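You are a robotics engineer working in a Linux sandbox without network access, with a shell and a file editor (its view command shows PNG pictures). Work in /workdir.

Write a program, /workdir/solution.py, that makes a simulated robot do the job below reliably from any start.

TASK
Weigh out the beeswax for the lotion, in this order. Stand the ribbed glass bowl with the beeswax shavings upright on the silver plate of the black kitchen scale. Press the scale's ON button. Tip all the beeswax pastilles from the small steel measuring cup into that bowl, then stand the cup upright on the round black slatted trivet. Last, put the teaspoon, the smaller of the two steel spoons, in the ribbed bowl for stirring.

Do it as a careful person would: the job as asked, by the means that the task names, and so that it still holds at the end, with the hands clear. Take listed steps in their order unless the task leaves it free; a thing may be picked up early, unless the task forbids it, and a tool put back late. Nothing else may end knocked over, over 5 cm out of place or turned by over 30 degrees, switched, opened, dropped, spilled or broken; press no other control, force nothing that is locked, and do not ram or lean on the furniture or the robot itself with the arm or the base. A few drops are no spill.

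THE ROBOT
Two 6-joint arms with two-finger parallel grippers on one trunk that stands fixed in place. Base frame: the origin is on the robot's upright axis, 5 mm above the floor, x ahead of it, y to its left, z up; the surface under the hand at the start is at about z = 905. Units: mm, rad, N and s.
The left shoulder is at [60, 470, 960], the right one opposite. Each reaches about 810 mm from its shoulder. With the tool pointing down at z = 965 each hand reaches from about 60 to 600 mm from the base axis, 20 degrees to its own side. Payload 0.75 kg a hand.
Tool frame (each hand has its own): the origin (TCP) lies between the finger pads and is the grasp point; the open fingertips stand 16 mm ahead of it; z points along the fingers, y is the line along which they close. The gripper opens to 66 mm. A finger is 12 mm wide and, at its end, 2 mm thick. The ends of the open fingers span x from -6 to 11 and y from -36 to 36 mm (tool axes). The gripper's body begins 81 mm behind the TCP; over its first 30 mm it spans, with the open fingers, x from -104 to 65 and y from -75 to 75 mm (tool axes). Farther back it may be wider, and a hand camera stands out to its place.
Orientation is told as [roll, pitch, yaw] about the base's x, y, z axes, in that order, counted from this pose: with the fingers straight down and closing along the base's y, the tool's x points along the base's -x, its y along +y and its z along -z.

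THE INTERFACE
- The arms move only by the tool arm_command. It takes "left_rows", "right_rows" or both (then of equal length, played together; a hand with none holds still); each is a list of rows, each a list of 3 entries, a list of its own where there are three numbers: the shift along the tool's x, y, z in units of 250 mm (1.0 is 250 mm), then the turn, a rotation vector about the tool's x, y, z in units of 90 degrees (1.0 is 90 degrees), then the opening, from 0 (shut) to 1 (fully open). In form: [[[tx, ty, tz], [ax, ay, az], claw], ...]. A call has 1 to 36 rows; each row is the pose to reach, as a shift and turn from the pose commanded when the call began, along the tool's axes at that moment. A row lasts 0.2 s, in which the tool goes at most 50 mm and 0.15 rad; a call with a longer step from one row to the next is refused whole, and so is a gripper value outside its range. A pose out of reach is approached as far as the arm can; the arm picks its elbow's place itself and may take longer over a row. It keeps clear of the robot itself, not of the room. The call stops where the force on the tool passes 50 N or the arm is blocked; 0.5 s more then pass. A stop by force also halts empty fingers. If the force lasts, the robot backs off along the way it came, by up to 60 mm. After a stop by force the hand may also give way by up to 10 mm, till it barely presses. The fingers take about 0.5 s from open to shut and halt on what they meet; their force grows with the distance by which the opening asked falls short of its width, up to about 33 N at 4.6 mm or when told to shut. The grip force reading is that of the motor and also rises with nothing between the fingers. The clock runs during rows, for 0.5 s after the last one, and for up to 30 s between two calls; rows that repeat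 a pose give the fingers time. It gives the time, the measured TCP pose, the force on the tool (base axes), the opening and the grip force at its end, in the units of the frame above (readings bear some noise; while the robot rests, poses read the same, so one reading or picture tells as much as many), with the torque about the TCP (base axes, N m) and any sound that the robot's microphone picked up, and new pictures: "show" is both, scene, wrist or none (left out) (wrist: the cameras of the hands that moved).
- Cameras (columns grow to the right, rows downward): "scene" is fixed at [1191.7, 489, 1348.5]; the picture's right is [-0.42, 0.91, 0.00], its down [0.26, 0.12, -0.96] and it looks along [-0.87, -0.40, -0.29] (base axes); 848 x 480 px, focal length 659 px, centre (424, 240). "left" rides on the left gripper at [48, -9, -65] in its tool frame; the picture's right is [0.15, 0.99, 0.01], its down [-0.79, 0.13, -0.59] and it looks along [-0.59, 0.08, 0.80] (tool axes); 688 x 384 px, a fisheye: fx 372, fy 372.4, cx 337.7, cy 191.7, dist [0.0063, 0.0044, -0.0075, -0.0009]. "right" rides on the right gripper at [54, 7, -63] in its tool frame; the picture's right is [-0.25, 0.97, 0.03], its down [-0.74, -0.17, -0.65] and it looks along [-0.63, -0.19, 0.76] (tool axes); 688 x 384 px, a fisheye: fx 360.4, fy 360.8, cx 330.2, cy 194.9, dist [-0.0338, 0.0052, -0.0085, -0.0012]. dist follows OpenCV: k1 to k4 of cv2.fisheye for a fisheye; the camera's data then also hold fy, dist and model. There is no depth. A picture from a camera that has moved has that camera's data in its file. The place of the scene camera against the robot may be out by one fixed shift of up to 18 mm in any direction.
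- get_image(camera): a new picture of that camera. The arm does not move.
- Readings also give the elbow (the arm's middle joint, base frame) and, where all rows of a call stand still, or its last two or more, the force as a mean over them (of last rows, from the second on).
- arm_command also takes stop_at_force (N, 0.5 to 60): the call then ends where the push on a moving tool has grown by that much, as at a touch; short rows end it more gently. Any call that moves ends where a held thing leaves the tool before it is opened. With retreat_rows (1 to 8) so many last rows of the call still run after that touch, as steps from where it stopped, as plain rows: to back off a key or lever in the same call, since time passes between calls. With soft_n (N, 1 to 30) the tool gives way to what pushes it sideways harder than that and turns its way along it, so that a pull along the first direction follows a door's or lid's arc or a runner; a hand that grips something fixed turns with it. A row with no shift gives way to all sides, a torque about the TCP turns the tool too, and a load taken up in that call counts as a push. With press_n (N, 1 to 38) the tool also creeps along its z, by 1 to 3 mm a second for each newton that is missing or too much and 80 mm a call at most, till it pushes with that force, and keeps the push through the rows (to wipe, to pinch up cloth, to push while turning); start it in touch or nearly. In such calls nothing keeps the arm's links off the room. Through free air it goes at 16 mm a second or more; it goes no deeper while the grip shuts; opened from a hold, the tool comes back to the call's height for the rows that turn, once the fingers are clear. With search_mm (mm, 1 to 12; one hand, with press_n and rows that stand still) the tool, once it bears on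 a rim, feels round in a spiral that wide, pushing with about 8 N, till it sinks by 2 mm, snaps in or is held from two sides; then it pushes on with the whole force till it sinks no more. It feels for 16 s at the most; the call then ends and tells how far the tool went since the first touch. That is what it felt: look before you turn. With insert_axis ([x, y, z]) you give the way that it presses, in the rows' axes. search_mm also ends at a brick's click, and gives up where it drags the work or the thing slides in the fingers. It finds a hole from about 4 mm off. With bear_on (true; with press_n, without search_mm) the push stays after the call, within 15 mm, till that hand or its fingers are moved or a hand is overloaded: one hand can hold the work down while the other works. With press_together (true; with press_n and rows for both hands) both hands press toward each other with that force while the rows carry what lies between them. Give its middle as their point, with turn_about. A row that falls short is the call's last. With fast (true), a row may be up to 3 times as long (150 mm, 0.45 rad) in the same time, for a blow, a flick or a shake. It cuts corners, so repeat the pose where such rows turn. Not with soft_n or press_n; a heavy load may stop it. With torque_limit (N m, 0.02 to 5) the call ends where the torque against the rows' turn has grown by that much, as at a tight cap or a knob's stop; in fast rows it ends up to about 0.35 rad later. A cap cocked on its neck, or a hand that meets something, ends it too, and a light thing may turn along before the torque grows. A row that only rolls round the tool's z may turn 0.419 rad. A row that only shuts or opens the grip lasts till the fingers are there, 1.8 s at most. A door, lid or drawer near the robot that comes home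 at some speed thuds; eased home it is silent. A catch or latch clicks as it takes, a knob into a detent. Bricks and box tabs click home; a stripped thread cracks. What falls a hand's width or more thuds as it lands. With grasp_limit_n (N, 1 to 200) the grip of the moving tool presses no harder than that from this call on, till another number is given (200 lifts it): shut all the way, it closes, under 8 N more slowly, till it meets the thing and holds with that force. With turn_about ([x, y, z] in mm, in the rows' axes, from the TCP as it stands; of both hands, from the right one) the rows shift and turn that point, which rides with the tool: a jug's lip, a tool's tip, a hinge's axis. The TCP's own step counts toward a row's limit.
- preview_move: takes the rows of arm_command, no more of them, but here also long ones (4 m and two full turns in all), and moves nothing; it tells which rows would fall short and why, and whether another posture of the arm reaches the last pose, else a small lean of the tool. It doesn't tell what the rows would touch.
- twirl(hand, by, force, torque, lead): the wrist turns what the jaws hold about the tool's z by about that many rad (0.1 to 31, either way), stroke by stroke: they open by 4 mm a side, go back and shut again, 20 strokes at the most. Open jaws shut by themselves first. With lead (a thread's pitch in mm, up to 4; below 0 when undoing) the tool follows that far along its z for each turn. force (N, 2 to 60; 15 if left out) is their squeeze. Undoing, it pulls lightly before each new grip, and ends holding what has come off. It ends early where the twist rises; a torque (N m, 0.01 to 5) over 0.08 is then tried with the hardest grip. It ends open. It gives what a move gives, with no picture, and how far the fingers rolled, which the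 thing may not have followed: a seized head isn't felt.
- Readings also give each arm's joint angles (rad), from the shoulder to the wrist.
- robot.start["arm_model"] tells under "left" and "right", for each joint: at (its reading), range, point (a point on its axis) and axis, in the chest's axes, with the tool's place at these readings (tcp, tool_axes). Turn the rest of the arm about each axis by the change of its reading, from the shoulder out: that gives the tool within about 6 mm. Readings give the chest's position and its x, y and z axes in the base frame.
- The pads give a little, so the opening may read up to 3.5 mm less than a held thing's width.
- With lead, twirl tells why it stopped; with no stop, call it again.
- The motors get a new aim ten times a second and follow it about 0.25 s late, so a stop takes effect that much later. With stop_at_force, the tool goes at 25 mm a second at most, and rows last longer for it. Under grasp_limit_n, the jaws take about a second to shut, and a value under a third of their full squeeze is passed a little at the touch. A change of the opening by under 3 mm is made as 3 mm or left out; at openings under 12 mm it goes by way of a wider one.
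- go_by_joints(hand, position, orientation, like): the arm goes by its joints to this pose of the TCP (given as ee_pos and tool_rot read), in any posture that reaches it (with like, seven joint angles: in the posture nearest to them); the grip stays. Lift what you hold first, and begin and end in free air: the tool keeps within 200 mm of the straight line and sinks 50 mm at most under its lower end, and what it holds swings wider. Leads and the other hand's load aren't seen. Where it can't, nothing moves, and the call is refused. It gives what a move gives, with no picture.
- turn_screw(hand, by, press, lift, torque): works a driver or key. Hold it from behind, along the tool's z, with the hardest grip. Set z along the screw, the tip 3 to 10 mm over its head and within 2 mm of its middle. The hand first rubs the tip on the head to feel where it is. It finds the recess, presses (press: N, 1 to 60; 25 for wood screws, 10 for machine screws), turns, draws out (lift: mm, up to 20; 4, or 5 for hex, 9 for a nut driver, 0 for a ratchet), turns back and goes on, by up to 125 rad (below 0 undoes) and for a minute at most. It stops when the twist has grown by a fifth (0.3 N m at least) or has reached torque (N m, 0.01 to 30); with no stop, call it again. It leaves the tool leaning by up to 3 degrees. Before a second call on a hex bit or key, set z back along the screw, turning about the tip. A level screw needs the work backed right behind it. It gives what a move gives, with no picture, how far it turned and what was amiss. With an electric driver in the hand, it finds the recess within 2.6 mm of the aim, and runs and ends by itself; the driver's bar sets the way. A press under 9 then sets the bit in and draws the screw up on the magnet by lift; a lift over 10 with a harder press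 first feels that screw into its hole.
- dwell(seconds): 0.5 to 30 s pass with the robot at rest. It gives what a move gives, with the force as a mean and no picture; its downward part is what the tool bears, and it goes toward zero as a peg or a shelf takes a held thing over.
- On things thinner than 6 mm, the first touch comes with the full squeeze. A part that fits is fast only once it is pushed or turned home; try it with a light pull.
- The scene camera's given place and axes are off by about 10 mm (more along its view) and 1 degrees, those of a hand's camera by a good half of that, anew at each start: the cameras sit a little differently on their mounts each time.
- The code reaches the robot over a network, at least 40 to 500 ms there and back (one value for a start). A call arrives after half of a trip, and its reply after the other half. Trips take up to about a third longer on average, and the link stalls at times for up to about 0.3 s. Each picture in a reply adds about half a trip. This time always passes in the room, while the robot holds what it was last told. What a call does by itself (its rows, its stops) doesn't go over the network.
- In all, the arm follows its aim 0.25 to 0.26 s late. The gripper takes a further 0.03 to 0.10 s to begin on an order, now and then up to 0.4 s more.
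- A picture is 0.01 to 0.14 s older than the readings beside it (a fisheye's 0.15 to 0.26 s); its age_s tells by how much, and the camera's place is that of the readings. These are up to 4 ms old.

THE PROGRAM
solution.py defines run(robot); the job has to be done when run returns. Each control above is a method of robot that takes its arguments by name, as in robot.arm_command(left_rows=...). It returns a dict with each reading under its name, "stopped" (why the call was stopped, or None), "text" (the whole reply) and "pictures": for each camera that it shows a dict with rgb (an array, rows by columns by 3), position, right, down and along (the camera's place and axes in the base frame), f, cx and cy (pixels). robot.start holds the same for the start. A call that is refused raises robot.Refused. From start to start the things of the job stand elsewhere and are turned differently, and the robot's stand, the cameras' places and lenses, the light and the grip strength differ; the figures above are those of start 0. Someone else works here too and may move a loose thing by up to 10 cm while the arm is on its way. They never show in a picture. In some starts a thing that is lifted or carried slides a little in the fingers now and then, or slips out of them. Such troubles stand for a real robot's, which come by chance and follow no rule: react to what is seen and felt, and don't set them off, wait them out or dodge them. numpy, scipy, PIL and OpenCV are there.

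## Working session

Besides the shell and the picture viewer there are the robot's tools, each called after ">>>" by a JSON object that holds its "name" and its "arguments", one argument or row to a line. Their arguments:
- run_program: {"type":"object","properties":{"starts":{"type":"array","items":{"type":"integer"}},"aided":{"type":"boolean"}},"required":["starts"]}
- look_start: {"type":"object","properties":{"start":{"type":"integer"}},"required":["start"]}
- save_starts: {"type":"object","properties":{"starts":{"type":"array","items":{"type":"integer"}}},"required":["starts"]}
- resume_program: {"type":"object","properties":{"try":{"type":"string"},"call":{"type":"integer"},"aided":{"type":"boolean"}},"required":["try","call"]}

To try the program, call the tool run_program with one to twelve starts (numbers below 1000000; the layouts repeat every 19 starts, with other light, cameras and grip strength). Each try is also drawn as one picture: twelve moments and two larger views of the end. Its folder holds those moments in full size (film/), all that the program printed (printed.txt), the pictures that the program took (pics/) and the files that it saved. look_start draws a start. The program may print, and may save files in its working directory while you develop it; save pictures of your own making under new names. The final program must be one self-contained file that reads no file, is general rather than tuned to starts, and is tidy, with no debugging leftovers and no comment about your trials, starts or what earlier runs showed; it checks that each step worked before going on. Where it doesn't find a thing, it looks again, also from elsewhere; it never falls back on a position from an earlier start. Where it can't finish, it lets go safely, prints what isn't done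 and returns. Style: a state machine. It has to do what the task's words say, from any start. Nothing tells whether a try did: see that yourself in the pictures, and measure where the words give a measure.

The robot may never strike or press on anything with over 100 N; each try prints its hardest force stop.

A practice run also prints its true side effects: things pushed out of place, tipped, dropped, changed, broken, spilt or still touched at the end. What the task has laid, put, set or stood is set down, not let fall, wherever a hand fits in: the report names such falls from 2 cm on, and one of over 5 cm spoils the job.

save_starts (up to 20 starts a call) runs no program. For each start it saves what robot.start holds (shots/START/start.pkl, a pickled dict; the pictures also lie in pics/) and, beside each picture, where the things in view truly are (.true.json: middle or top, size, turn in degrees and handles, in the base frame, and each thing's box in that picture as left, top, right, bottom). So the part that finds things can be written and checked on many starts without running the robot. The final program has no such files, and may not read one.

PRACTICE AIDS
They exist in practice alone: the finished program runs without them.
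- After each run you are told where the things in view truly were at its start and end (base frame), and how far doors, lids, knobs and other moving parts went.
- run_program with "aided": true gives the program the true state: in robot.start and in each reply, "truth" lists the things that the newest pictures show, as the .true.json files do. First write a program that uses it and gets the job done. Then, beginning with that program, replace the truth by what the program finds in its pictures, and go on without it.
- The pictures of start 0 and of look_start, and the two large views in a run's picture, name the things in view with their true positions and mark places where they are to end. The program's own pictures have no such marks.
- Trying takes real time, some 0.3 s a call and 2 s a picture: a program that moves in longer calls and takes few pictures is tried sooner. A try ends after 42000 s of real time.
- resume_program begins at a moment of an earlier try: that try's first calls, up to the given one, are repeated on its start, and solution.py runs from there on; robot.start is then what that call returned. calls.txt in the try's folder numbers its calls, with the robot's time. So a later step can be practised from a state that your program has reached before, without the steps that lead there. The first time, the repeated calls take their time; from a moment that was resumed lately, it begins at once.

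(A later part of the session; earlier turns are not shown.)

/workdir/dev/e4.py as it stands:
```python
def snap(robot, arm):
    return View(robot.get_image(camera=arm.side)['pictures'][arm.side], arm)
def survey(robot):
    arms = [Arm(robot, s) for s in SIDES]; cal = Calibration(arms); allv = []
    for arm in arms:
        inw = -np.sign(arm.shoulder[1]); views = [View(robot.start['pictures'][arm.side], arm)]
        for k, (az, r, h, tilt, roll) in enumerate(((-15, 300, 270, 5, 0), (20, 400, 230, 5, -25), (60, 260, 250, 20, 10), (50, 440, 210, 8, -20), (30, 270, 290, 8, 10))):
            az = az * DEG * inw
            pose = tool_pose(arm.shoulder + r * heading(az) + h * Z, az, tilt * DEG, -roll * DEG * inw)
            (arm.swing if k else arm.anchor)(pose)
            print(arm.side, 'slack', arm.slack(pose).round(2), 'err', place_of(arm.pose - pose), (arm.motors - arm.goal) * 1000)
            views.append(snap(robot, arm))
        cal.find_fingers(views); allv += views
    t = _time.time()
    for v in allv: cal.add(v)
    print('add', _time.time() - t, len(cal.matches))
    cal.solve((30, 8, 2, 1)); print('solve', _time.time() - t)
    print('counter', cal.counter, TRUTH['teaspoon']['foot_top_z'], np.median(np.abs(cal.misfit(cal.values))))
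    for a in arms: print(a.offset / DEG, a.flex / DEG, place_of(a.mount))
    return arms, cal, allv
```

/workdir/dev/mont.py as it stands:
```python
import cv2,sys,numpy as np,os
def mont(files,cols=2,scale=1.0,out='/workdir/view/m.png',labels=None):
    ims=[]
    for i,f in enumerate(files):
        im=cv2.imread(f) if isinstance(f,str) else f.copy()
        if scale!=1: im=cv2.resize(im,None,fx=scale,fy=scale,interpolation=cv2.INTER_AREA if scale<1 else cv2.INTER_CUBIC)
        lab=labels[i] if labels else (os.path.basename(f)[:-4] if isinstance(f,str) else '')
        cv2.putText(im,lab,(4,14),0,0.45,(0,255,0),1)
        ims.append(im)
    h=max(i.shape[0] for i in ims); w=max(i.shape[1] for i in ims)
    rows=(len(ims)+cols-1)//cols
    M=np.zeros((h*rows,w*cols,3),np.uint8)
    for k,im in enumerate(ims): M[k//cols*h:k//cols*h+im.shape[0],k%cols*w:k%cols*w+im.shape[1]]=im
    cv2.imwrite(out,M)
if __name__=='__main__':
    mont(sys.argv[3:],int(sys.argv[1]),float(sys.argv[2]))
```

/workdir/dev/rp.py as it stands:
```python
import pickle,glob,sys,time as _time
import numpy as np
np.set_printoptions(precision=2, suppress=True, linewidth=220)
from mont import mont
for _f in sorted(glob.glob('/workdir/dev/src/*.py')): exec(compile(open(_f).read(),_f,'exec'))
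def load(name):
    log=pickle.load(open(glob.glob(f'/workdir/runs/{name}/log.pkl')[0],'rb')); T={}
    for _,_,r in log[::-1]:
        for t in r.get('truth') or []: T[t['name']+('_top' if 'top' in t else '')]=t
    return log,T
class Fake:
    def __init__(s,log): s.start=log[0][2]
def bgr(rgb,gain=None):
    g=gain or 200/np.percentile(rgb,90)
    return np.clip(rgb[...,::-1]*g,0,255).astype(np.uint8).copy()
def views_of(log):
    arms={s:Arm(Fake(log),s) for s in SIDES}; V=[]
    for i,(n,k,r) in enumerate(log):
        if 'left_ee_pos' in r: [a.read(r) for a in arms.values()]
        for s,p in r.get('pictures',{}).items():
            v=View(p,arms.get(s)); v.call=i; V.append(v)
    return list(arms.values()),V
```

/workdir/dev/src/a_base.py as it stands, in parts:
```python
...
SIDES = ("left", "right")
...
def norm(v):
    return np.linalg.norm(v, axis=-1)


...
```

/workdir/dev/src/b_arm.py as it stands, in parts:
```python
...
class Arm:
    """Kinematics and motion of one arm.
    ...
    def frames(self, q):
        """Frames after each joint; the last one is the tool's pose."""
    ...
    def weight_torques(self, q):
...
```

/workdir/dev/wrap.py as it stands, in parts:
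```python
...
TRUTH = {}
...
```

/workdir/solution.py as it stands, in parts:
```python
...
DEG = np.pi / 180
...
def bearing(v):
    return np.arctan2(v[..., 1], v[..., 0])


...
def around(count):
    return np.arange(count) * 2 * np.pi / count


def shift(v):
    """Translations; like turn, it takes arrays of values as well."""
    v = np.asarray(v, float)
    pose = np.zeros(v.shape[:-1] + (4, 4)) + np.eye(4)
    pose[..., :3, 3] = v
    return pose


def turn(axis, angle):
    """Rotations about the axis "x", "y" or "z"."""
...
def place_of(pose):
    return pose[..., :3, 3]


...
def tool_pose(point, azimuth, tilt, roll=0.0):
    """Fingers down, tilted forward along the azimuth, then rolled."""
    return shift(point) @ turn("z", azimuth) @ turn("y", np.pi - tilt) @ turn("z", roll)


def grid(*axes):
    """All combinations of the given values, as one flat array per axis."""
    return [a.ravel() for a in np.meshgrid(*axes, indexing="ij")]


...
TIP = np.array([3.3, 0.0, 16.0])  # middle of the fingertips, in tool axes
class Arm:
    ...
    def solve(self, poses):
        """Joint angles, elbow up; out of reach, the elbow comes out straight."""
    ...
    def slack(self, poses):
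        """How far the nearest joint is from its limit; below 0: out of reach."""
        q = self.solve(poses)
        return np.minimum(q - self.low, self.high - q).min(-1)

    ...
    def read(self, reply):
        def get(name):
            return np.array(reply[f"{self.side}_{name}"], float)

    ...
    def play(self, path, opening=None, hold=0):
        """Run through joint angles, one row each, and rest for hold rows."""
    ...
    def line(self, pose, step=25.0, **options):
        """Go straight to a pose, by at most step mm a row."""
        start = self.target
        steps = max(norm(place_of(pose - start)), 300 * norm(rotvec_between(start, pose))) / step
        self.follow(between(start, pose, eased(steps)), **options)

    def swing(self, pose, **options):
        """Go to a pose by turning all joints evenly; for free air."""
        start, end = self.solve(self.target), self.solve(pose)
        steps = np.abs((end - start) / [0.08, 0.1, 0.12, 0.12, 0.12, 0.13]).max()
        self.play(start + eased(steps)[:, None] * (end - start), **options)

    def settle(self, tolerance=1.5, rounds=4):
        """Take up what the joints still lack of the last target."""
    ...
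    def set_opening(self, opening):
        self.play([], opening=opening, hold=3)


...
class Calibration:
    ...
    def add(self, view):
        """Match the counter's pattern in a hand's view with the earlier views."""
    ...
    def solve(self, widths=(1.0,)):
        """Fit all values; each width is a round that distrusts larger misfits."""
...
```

View /workdir/view/m.png

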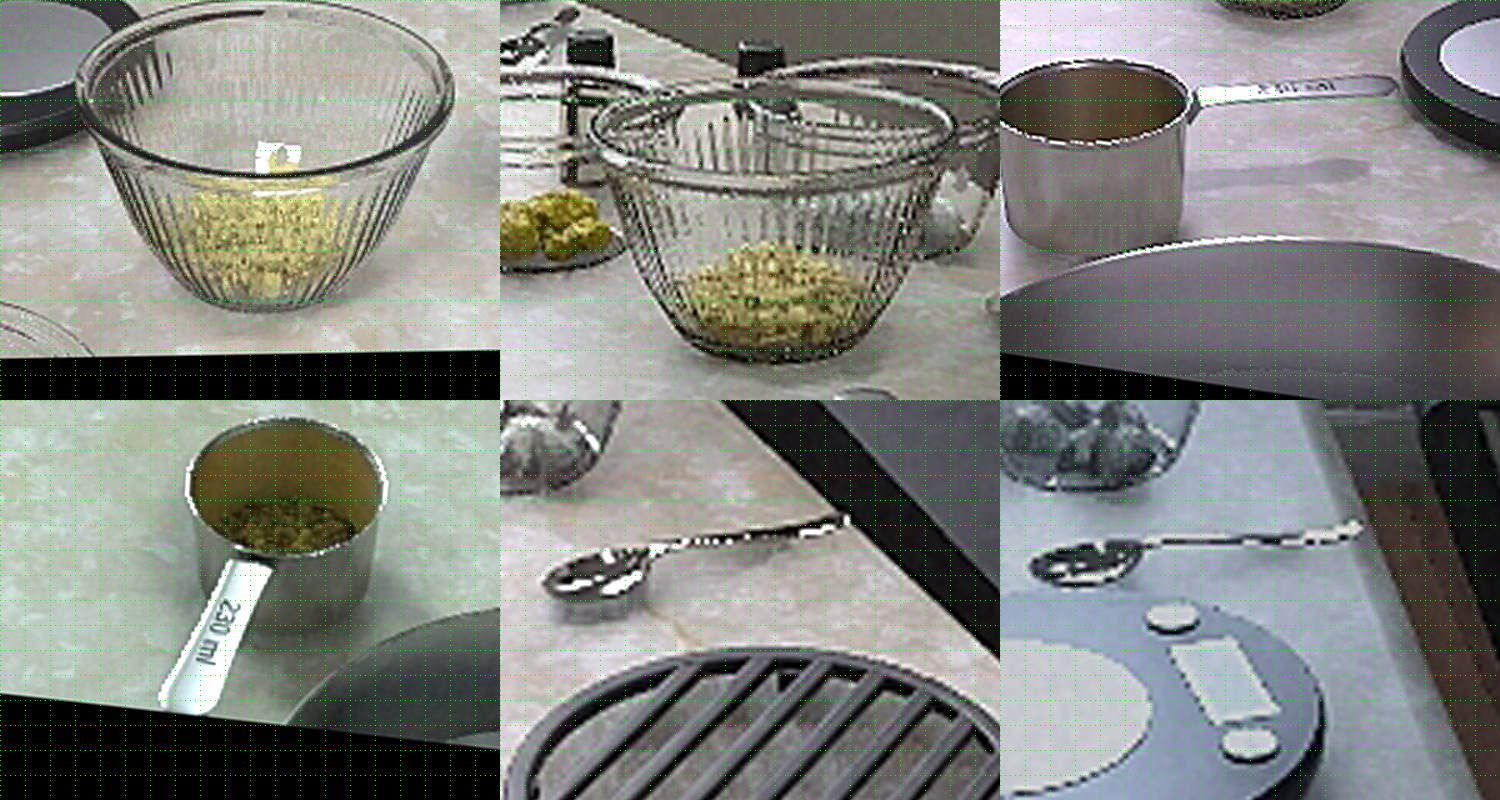

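```bash
cd /workdir; python3 - <<'E'
import re
p='dev/e4.py'; s=open(p).read()
s=s.replace("def snap(robot, arm):\n","def snap(robot, arm):\n    arm.play([], hold=1)\n")
s=s.replace("            print(arm.side, 'slack'","            0 and print(arm.side, 'slack'")
open(p,'w').write(s)
E
cat > dev/e6.py <<'E'
def pinch(radius, height, lean, azimuth, slant, flip):
    return (turn('z', azimuth) @ shift([radius, 0, height]) @ turn('y', lean) @ turn('z', np.pi / 2 + flip * np.pi) @ turn('y', np.pi - slant))
def st(robot, arm, tag, names=('ribbed glass bowl',), scene=False):
    v = snap(robot, arm); r = robot.log[-2][2]
    if scene: robot.get_image(camera='scene')
    print(tag, len(robot.log) - 1, 'err', place_of(arm.pose - arm.target), 'dq', ((arm.motors - arm.goal) * 1000).round(), 'gap', arm.gap, r[arm.side + '_grip_force'], r[arm.side + '_contact_force'], [{k: TRUTH[n].get(k) for k in ('centre', 'tilt', 'yaw', 'now', 'foot_top_z') if k in TRUTH[n]} for n in names])
    return v
def run(robot):
    arms, cal, views = survey(robot)
    B = np.array(TRUTH['ribbed glass bowl']['centre']) - 45 * Z; S = np.array(TRUTH['scale plate_top']['top']); yaw = (TRUTH['scale plate_top']['yaw'] + 90) * DEG
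    best = []
    for arm in arms:
        az, sl, fl, sp = grid(around(24), np.arange(0, 56, 5) * DEG, [0, 1], np.arange(-90, 91, 15) * DEG)
        G = pinch(63.5, 76, 14 * DEG, az, sl, fl); a = shift(B) @ G; b = shift(S) @ turn('z', sp) @ G
        ok = np.min([arm.slack(p) for p in (a, shift(55 * Z) @ a, a @ shift(-70 * Z), b, shift(40 * Z) @ b)], 0)
        cost = sl + 0.3 * np.abs(arm.solve(a)[:, 5]) + 0.3 * np.abs(arm.solve(b)[:, 5]) + 100 * (ok < 0.12)
        i = cost.argmin(); best.append((cost[i], arm, a[i], b[i], (az[i] / DEG, sl[i] / DEG, fl[i], sp[i] / DEG)))
    c, arm, a, b, info = min(best, key=lambda x: x[0]); print(c, arm.side, info, arm.solve(a))
    arm.swing(a @ shift(-110 * Z)); cal.add(st(robot, arm, 'pre')); cal.solve()
    arm.line(a @ shift(-55 * Z), opening=40); cal.add(st(robot, arm, 'pre')); cal.solve()
    arm.line(a, step=12); arm.settle(); st(robot, arm, 'at')
    arm.set_opening(0); st(robot, arm, 'shut', scene=True)
    for k in range(3):
        arm.line(shift((k + 1) * 17 * Z) @ a, step=8); st(robot, arm, 'lift', scene=k == 2)
    arm.line(shift(32 * Z) @ b, step=18); st(robot, arm, 'over', scene=True)
    arm.settle(); st(robot, arm, 'settled')
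    for h in (15, 10, 6, 3, 0, -3):
        arm.line(shift(h * Z) @ b, step=5); st(robot, arm, 'down %d' % h)
    arm.set_opening(36); st(robot, arm, 'open')
    arm.line(b @ shift(-70 * Z), step=12); st(robot, arm, 'back', scene=True)
    arm.line(shift(50 * Z) @ arm.target @ shift(-30 * Z), opening=66)
    arm.swing(tool_pose(arm.shoulder + [260, 0, 230], 0, .1))
    arm = arms[0]; K = np.array(TRUTH['scale power button']['handles'][0]); az = bearing(S - K)
    P = tool_pose(K, az, 28 * DEG) @ shift(-TIP); print('press', arm.solve(P), cal.counter)
    arm.swing(shift(60 * Z) @ P @ shift(-100 * Z)); cal.add(st(robot, arm, 'look')); cal.solve()
    arm.line(P @ shift(-70 * Z)); cal.add(st(robot, arm, 'look')); cal.solve()
    arm.line(shift(14 * Z) @ P, opening=0, step=12); arm.settle(); nm = ('scale power button', 'ribbed glass bowl')
    st(robot, arm, 'hover', nm, scene=True)
    for h in (8, 5, 3, 1, -1, -3, -5):
        arm.line(shift(h * Z) @ P, step=3); st(robot, arm, 'press %d' % h, nm)
    arm.line(shift(14 * Z) @ P, step=6); arm.line(P @ shift(-70 * Z), opening=66); st(robot, arm, 'after', nm, scene=True)
E
cat dev/src/[a-d]*.py dev/e4.py dev/e6.py dev/wrap.py > solution.py
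```

```text
(no output)
```

>>> {"name": "run_program", "arguments": {
  "starts": [12,2],
  "aided": true
}}

```text
start 12: the program ran to its end; ended at 80 s after 56 calls; force stops 1, the hardest at 50 N; side effects: mixing bowl is still touched; picture: runs/007_start12/film.png
truly, at the start (base frame, mm): ribbed glass bowl middle [445.0, -59.0, 953.0], turned -92.0 degrees; scale plate top [386.0, 104.0, 928.0], turned -101.0 degrees; scale power button middle [322.0, 164.0, 928.0], slid to -0.0 (shut 0.0, open 2.0); measuring cup middle [576.0, 136.0, 934.0], turned 165.0 degrees; trivet top [336.0, 373.0, 926.0], turned 18.0 degrees; teaspoon middle [299.0, -27.0, 916.0], turned 12.0 degrees; spoon middle [295.0, -527.0, 917.0], turned 69.0 degrees; tea tree bottle cap middle [393.0, -321.0, 969.0], turned -70.0 degrees; trivet middle [336.0, 373.0, 917.0], turned 18.0 degrees; timer dial middle [418.0, -581.0, 956.0], turned to 0.0 degrees (shut 0.0, open 355.0); kitchen timer middle [418.0, -581.0, 926.0], turned -107.0 degrees; tea tree oil bottle middle [393.0, -321.0, 940.0], turned -70.0 degrees; pot holder middle [384.0, 615.0, 914.0], turned -79.0 degrees; lotion jar lid middle [529.0, -483.0, 955.0], turned -52.0 degrees; lavender bottle cap middle [358.0, -229.0, 969.0], turned -94.0 degrees; hot plate dial middle [560.0, 426.0, 976.0], turned to 0.0 degrees (shut 0.0, open 165.0)
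truly, at the end (base frame, mm): ribbed glass bowl middle [439.0, -40.0, 961.0], turned -89.0 degrees; scale plate top [386.0, 104.0, 928.0], turned -101.0 degrees; scale power button middle [322.0, 164.0, 928.0], slid to -0.0 (shut 0.0, open 2.0); measuring cup middle [576.0, 136.0, 934.0], turned 165.0 degrees; trivet top [336.0, 373.0, 926.0], turned 18.0 degrees; teaspoon middle [299.0, -27.0, 916.0], turned 12.0 degrees; coconut oil bowl middle [336.0, -139.0, 943.0], turned -92.0 degrees; coconut oil lump middle [326.0, -126.0, 921.0]; coconut oil lump middle [358.0, -149.0, 921.0]; coconut oil lump middle [347.0, -164.0, 920.0]; coconut oil lump middle [319.0, -157.0, 919.0]; scale tare button middle [304.0, 72.0, 928.0], slid to -0.0 (shut 0.0, open 2.0); kitchen scale middle [364.0, 108.0, 918.0], turned -101.0 degrees; shea butter lump middle [457.0, -191.0, 919.0]; shea butter lump middle [476.0, -181.0, 918.0]; lavender bottle cap middle [358.0, -229.0, 969.0], turned -94.0 degrees
truly, parts that move: scale power button slides from 0 (shut) to 2 (open) mm: -0 at the start, -0 to -0 on the way, -0 at the end; timer dial turns from 0 (shut) to 355 (open) degrees: 0 at the start, 0 to 0 on the way, 0 at the end; hot plate dial turns from 0 (shut) to 165 (open) degrees: 0 at the start, 0 to 0 on the way, 0 at the end; scale tare button slides from 0 (shut) to 2 (open) mm: -0 at the start, -0 to -0 on the way, -0 at the end; left beater turns from 0 (shut) to 360 (open) degrees: 0 at the start, 0 to 0 on the way, 0 at the end
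<run_path>.Retry: the left arm was stopped: stopped in row 4 (left hand): the force on the tool passed its limit at 50 N (the readings are from after cpu 8

start 2: the program ran to its end; ended at 64 s after 58 calls; force stops 1, the hardest at 50 N; side effects: mixing bowl is still touched; picture: runs/007_start2/film.png
truly, at the start (base frame, mm): ribbed glass bowl middle [491.0, -103.0, 965.0], turned -92.0 degrees; scale plate top [432.0, 312.0, 940.0], turned -104.0 degrees; scale power button middle [372.0, 376.0, 939.0], slid to -0.0 (shut 0.0, open 2.0); measuring cup middle [687.0, 162.0, 946.0], turned 86.0 degrees; trivet top [422.0, 71.0, 938.0], turned -178.0 degrees; teaspoon middle [352.0, -67.0, 927.0], turned 10.0 degrees; spoon middle [353.0, -577.0, 929.0], turned 61.0 degrees; tea tree bottle cap middle [417.0, -321.0, 981.0], turned -104.0 degrees; pot holder middle [434.0, 552.0, 926.0], turned -97.0 degrees; tea tree oil bottle middle [417.0, -321.0, 952.0], turned -104.0 degrees; scale tare button middle [349.0, 285.0, 939.0], slid to -0.0 (shut 0.0, open 2.0); timer dial middle [463.0, -624.0, 968.0], turned to 0.0 degrees (shut 0.0, open 355.0); kitchen scale middle [411.0, 317.0, 930.0], turned -104.0 degrees; lavender bottle cap middle [423.0, -264.0, 981.0], turned -73.0 degrees; kitchen timer middle [463.0, -624.0, 937.0], turned -107.0 degrees; lavender oil bottle middle [423.0, -264.0, 952.0], turned -73.0 degrees
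truly, at the end (base frame, mm): ribbed glass bowl middle [485.0, -92.0, 968.0], turned -90.0 degrees; scale plate top [432.0, 312.0, 940.0], turned -104.0 degrees; scale power button middle [372.0, 376.0, 939.0], slid to -0.0 (shut 0.0, open 2.0); measuring cup middle [687.0, 162.0, 946.0], turned 86.0 degrees; trivet top [422.0, 71.0, 938.0], turned -178.0 degrees; teaspoon middle [352.0, -67.0, 927.0], turned 10.0 degrees; coconut oil bowl middle [379.0, -193.0, 954.0], turned -97.0 degrees; coconut oil lump middle [370.0, -179.0, 933.0]; coconut oil lump middle [400.0, -205.0, 933.0]; coconut oil lump middle [387.0, -220.0, 932.0]; coconut oil lump middle [361.0, -210.0, 931.0]; lavender bottle cap middle [423.0, -264.0, 981.0], turned -73.0 degrees; lavender oil bottle middle [423.0, -264.0, 952.0], turned -73.0 degrees; shea butter lump middle [522.0, -225.0, 930.0]; shea butter bowl middle [518.0, -251.0, 954.0], turned -82.0 degrees; shea butter lump middle [504.0, -257.0, 933.0]
truly, parts that move: scale power button slides from 0 (shut) to 2 (open) mm: -0 at the start, -0 to -0 on the way, -0 at the end; scale tare button slides from 0 (shut) to 2 (open) mm: -0 at the start, -0 to -0 on the way, -0 at the end; timer dial turns from 0 (shut) to 355 (open) degrees: 0 at the start, 0 to 0 on the way, 0 at the end; hot plate dial turns from 0 (shut) to 165 (open) degrees: 0 at the start, 0 to 0 on the way, 0 at the end
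<run_path>.Retry: the left arm was stopped: stopped in row 3 (left hand): the force on the tool passed its limit at 50 N (the readings are from after cpu 7
```

```bash
cd /workdir; cat runs/007*/log.txt | sed "s/\.0\b//g; s/'centre': //g; s/'//g; s/  */ /g; s/foot_top_z//g"
```

```text
add 3.1584367752075195 28
solve 3.8877501487731934
counter 909.6611146015468 [908, 923] 0.2783048888649897
[ 0.15 0.1 -0.65 -0.31 1.78 -1.07] [ 0. 0. 0.09 0. 0.03 -0. ] [-7.58 5.26 1.29]
[ 0.09 -0.24 0.35 -0.54 1.34 -3.04] [ 0. -0. -0.04 -0.03 0.81 0. ] [ 1.97 -3.95 5.53]
0.5464085599943022 left (np.float64(180), np.float64(20), np.int64(0), np.float64(29.999999999999996)) [-1.03 0.69 0.83 0.02 1.19 0.58]
pre 33 err [ 1.94 3.21 -2.94] dq [ 5. -5. 17. 4. -4. 1.] gap 65.9 0 [-10.4, 18.1, -8.6] [{[445, -59, 953], tilt: 0, yaw: -92, : [908, 998]}]
pre 36 err [ 0.15 1.87 -3.56] dq [ 2. -2. 13. -0. -2. 7.] gap 39.9 0.1 [2.2, -3.9, 8.3] [{[445, -59, 953], tilt: 0, yaw: -92, : [908, 998]}]
at 41 err [ 0.19 0.19 -0.69] dq [-0. 1. -1. 2. 1. -0.] gap 39.9 0 [12.1, -22.7, 1.7] [{[445, -59, 953], tilt: 0, yaw: -92, : [908, 998]}]
shut 45 err [-0.43 0.52 0.29] dq [-0. -1. -1. 0. 4. -0.] gap 4.6 29.7 [5.8, -10.9, 0.3] [{[450, -60, 954], tilt: 1, yaw: -93, : [907, 1001]}]
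lift 48 err [-1.03 2.21 -9.67] dq [ 2. 5. 17. -4. -0. 1.] gap 4.6 30.1 [-16.1, 26.2, -11.9] [{[447, -58, 957], tilt: 5, yaw: -93, : [905, 1010]}]
lift 51 err [ -1.22 1.89 -10.75] dq [ 2. 3. 24. -6. -4. -0.] gap 4.6 30.5 [-14.3, 22.9, -11.1] [{[447, -58, 973], tilt: 5, yaw: -93, : [920, 1026]}]
lift 55 err [ -0.96 1.55 -10.44] dq [ 2. 0. 29. -6. -8. -2.] gap 4.6 30 [-17.1, 28.7, -15.4] [{[447, -59, 990], tilt: 5, yaw: -93, : [937, 1042]}]
 STOPPED call 56 stopped in row 4 (left hand): the force on the tool passed its limit at 50 N (the readings are from after the stop); the commanded pose is now the measured one
Traceback (most recent call last):
 File "solution.py", line 644, in run
 try: _run(rec)
 ~~~~^^^^^
 File "solution.py", line 601, in run
 arm.line(shift(32 * Z) @ b, step=18); st(robot, arm, over, scene=True)
 ~~~~~~~~^^^^^^^^^^^^^^^^^^^^^^^^^^^^
 File "solution.py", line 292, in line
 self.follow(between(start, pose, eased(steps)), **options)
 ~~~~~~~~~~~^^^^^^^^^^^^^^^^^^^^^^^^^^^^^^^^^^^^^^^^^^^^^^^
 File "solution.py", line 286, in follow
 self.play(path, **options)
 ~~~~~~~~~^^^^^^^^^^^^^^^^^
 File "solution.py", line 278, in play
 self.take(reply)
 ~~~~~~~~~^^^^^^^
 File "solution.py", line 253, in take
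 raise Retry(f"the {self.side} arm was stopped: {reply[stopped]}")
<run_path>.Retry: the left arm was stopped: stopped in row 4 (left hand): the force on the tool passed its limit at 50 N (the readings are from after the stop); the commanded pose is now the measured one
cpu 8
add 2.9343628883361816 20
solve 3.6437597274780273
counter 920.1817868380963 [920, 934] 0.29900851954737007
[-0.98 -0.33 0.11 2.28 -2.38 0.4 ] [-0. 0.01 0.13 0.01 -0.36 0. ] [ -1.19 -4.37 -11.57]
[ 0.64 -0.07 -0.14 -2.63 -1.29 -0.09] [ 0. 0. 0.02 -0.01 0.41 -0. ] [-0.2 -2.88 0.36]
1.013650712520854 left (np.float64(195), np.float64(45), np.int64(0), np.float64(29.999999999999996)) [-0.99 0.77 0.81 -0.08 0.75 0.45]
pre 33 err [-1.23 0.94 -2.66] dq [-1. -2. 10. -1. -2. -1.] gap 65.9 0.1 [3.3, -5.6, 7.2] [{[491, -103, 965], tilt: 0, yaw: -92, : [920, 1010]}]
pre 36 err [ 0.03 1.68 -2.56] dq [ 3. -1. 7. -5. 2. 4.] gap 40.2 0.1 [-13.9, 21.8, -4.3] [{[491, -103, 965], tilt: 0, yaw: -92, : [920, 1010]}]
at 43 err [0.6 0.48 1.45] dq [ 2. -2. -0. -2. 0. 2.] gap 40.2 0.2 [-20.5, 27, -6.7] [{[491, -102, 965], tilt: 0, yaw: -92, : [920, 1010]}]
shut 47 err [1.65 0.6 3.09] dq [ 4. 3. -16. -4. 14. 2.] gap 5.9 33 [-20.1, 27, -1.3] [{[490, -101, 965], tilt: 1, yaw: -90, : [919, 1012]}]
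lift 50 err [ 0.75 1.21 -6.97] dq [ 4. 12. -7. -7. 15. -5.] gap 5.9 32.9 [-21.4, 29.6, -11.1] [{[487, -100, 967], tilt: 4, yaw: -89, : [915, 1019]}]
lift 53 err [ 1.15 1.38 -7.97] dq [ 4. 10. -1. -4. 9. -10.] gap 5.9 33.2 [-16.5, 23.8, -11.7] [{[487, -99, 982], tilt: 4, yaw: -89, : [930, 1035]}]
lift 57 err [ 1.42 1.86 -7.88] dq [ 4. 6. 8. -1. 5. -10.] gap 5.9 33.1 [-22.9, 33.2, -14.1] [{[487, -99, 1001], tilt: 4, yaw: -89, : [949, 1053]}]
 STOPPED call 58 stopped in row 3 (left hand): the force on the tool passed its limit at 50 N (the readings are from after the stop); the commanded pose is now the measured one
Traceback (most recent call last):
 File "solution.py", line 644, in run
 try: _run(rec)
 ~~~~^^^^^
 File "solution.py", line 601, in run
 arm.line(shift(32 * Z) @ b, step=18); st(robot, arm, over, scene=True)
 ~~~~~~~~^^^^^^^^^^^^^^^^^^^^^^^^^^^^
 File "solution.py", line 292, in line
 self.follow(between(start, pose, eased(steps)), **options)
 ~~~~~~~~~~~^^^^^^^^^^^^^^^^^^^^^^^^^^^^^^^^^^^^^^^^^^^^^^^
 File "solution.py", line 286, in follow
 self.play(path, **options)
 ~~~~~~~~~^^^^^^^^^^^^^^^^^
 File "solution.py", line 278, in play
 self.take(reply)
 ~~~~~~~~~^^^^^^^
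 File "solution.py", line 253, in take
 raise Retry(f"the {self.side} arm was stopped: {reply[stopped]}")
<run_path>.Retry: the left arm was stopped: stopped in row 3 (left hand): the force on the tool passed its limit at 50 N (the readings are from after the stop); the commanded pose is now the measured one
cpu 7
```

```bash
cd /workdir/dev; cat > t11.py <<'E'
from rp import *
def jac(arm,q):
    fr=arm.frames(q); tcp=place_of(fr[-1]); J=[]
    for f,c in zip(fr,(2,1,1,2,1,2)):
        a=f[:3,c]; J.append(np.r_[np.cross(a,(tcp-place_of(f))/1000),a])
    return np.array(J).T
if __name__=='__main__':
  for name in sys.argv[1:]:
    log,T=load(name); arms={s:Arm(Fake(log),s) for s in SIDES}
    for i,(n,k,r) in enumerate(log):
        if n=='arm_command' and 'left_rows' in k:
            a=arms['left']; q0=a.motors; a.read(r); w=np.r_[r['left_contact_force'],r['left_torque']]
            if len(k['left_rows'])>1: print(i,'bend',(a.motors[2]-a.crank).round(2),'dq',((a.motors-q0)*1000)[:3].round(),'g',a.weight_torques(a.motors)[1:3],'tau',jac(a,a.motors).T@w,'|F|',norm(w[:3]).round())
    print(r['text'][-900:] if name==sys.argv[-1] else '')
E
python3 t11.py 007_start12 007_start2
```

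```text
4 bend 0.66 dq [-611.  302. -237.] g [5.   2.81] tau [0.53 2.09 5.07 0.19 3.76 0.08] |F| 22.0
7 bend 1.33 dq [-696. -651.  677.] g [1.66 2.98] tau [ 0.44 -0.21 -3.74  0.26 -2.04 -0.03] |F| 15.0
10 bend 0.59 dq [ 176.  745. -740.] g [5.54 2.88] tau [-0.09  2.74  5.78 -0.    4.12  0.02] |F| 27.0
13 bend 0.91 dq [ 340. -485.  320.] g [2.7 2.6] tau [-0.24 -0.45 -4.05 -0.1  -3.14 -0.04] |F| 18.0
31 bend 0.61 dq [-502.  696. -295.] g [6.93 3.3 ] tau [ 0.8   2.63  6.23  0.13  5.37 -0.04] |F| 25.0
34 bend 0.66 dq [ 0. 72. 47.] g [7.29 3.37] tau [-0.68 -3.77 -2.96 -0.09 -0.89  0.04] |F| 8.0
37 bend 0.64 dq [  0. 103. -19.] g [7.7  3.39] tau [ 0.17  2.95  6.72 -0.05  5.51 -0.01] |F| 26.0
42 bend 0.65 dq [ 0. -2.  0.] g [7.69 3.4 ] tau [ 0.46 -0.8  -3.07  0.24 -2.95 -0.02] |F| 13.0
46 bend 0.59 dq [  2.  13. -52.] g [7.72 3.38] tau [-0.05  6.73  9.49 -0.18  6.36  0.01] |F| 33.0
49 bend 0.51 dq [  0.  14. -79.] g [7.74 3.35] tau [-0.18  5.71  8.01 -0.25  5.68 -0.07] |F| 30.0
52 bend 0.41 dq [   0.   26. -106.] g [7.78 3.31] tau [-0.08  7.23  9.28 -0.25  6.92 -0.08] |F| 36.0
56 bend 0.59 dq [ -7. -61. 185.] g [7.61 3.35] tau [-0.12  6.51  9.04 -0.4   6.   -0.14] |F| 32.0

4 bend 0.65 dq [-609.  306. -245.] g [5.01 2.8 ] tau [-0.07  2.55  6.23 -0.01  4.69  0.03] |F| 27.0
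7 bend 1.33 dq [-693. -647.  679.] g [1.7  2.99] tau [ 0.48 -0.71 -4.98  0.31 -2.61 -0.04] |F| 18.0
10 bend 0.6 dq [ 171.  732. -729.] g [5.5  2.88] tau [-0.34  3.37  6.93 -0.1   4.9   0.04] |F| 31.0
13 bend 0.91 dq [ 349. -478.  312.] g [2.7  2.59] tau [-0.29 -0.99 -5.02 -0.19 -3.51 -0.09] |F| 21.0
31 bend 0.99 dq [-443.  578.   84.] g [6.65 3.54] tau [-0.16 -3.65 -3.23 -0.09 -1.04  0.06] |F| 8.0
34 bend 0.84 dq [  -4.  167. -151.] g [7.37 3.54] tau [-0.15  2.29  6.53  0.15  4.62 -0.01] |F| 25.0
37 bend 0.63 dq [  -5.  192. -213.] g [8.07 3.54] tau [ 0.22  2.84  7.03  0.17  5.1  -0.06] |F| 33.0
44 bend 0.59 dq [  2.   5. -16.] g [8.11 3.54] tau [-1.27 -0.68  4.77 -0.13  4.62  0.02] |F| 33.0
48 bend 0.54 dq [  0.  11. -50.] g [8.13 3.53] tau [-1.41  6.78  9.93 -0.26  6.81 -0.17] |F| 39.0
51 bend 0.47 dq [  0.   8. -68.] g [8.14 3.52] tau [-0.67  5.5   7.77 -0.22  5.54 -0.22] |F| 32.0
54 bend 0.38 dq [  0.  16. -87.] g [8.16 3.48] tau [-0.65  7.3   9.83 -0.2   7.5  -0.24] |F| 42.0
58 bend 0.51 dq [  4. -24. 124.] g [8.11 3.5 ] tau [-0.05  4.78  8.1   0.25  6.12 -0.04] |F| 35.0
left_contact_force: [-18.5, 28.1, -9.5]
left_torque: [-0.15, -0.14, 0.1]
left_finger_gap: 5.9
left_grip_force: 33.6
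left_joint angles: [0.97, 0.784, 0.0, 0.702, 0.106, 0.949, -0.408]
left_elbow: [204.0, 261.0, 1129.9]
right_ee_pos: [296.0, -333.8, 1247.4]
right_tool_rot: [-0.023, -0.125, 0.693]
right_contact_force: [5.4, 3.7, 11.1]
right_torque: [-0.22, 0.33, -0.06]
right_finger_gap: 65.9
right_grip_force: 0.1
right_joint angles: [0.524, -0.173, 0.0, 1.103, -0.002, 2.086, -0.169]
right_elbow: [66.0, -466.9, 1266.1]
left joints allow a turn about the tool's z of: [2.618, -3.491]
chest position: [0.0, 0.1, 959.9]
chest axes: [[1.0, 0.0001, -0.0001], [-0.0001, 1.0, 0.0001], [0.0001, -0.0001, 1.0]]
stops so far: 1, the hardest at 50 N
stopped in row 3 (left hand): the force on the tool passed its limit at 50 N (the readings are from after the stop); the commanded pose is now the measured one
```

```bash
cd /workdir/runs/007_start2; ls pics/*.png | tail -8 | tr '\n' ' '; python3 /workdir/dev/mont.py 2 0.9 $(ls pics/*left.png | tail -7 | sed -n '1p;2p;3p;7p') $(ls pics/*scene.png | tail -1) $(ls film/* | tail -1)
```

```text
pics/043_left.png pics/051_left.png pics/055_left.png pics/056_scene.png pics/059_left.png pics/062_left.png pics/066_left.png pics/067_scene.png 
```

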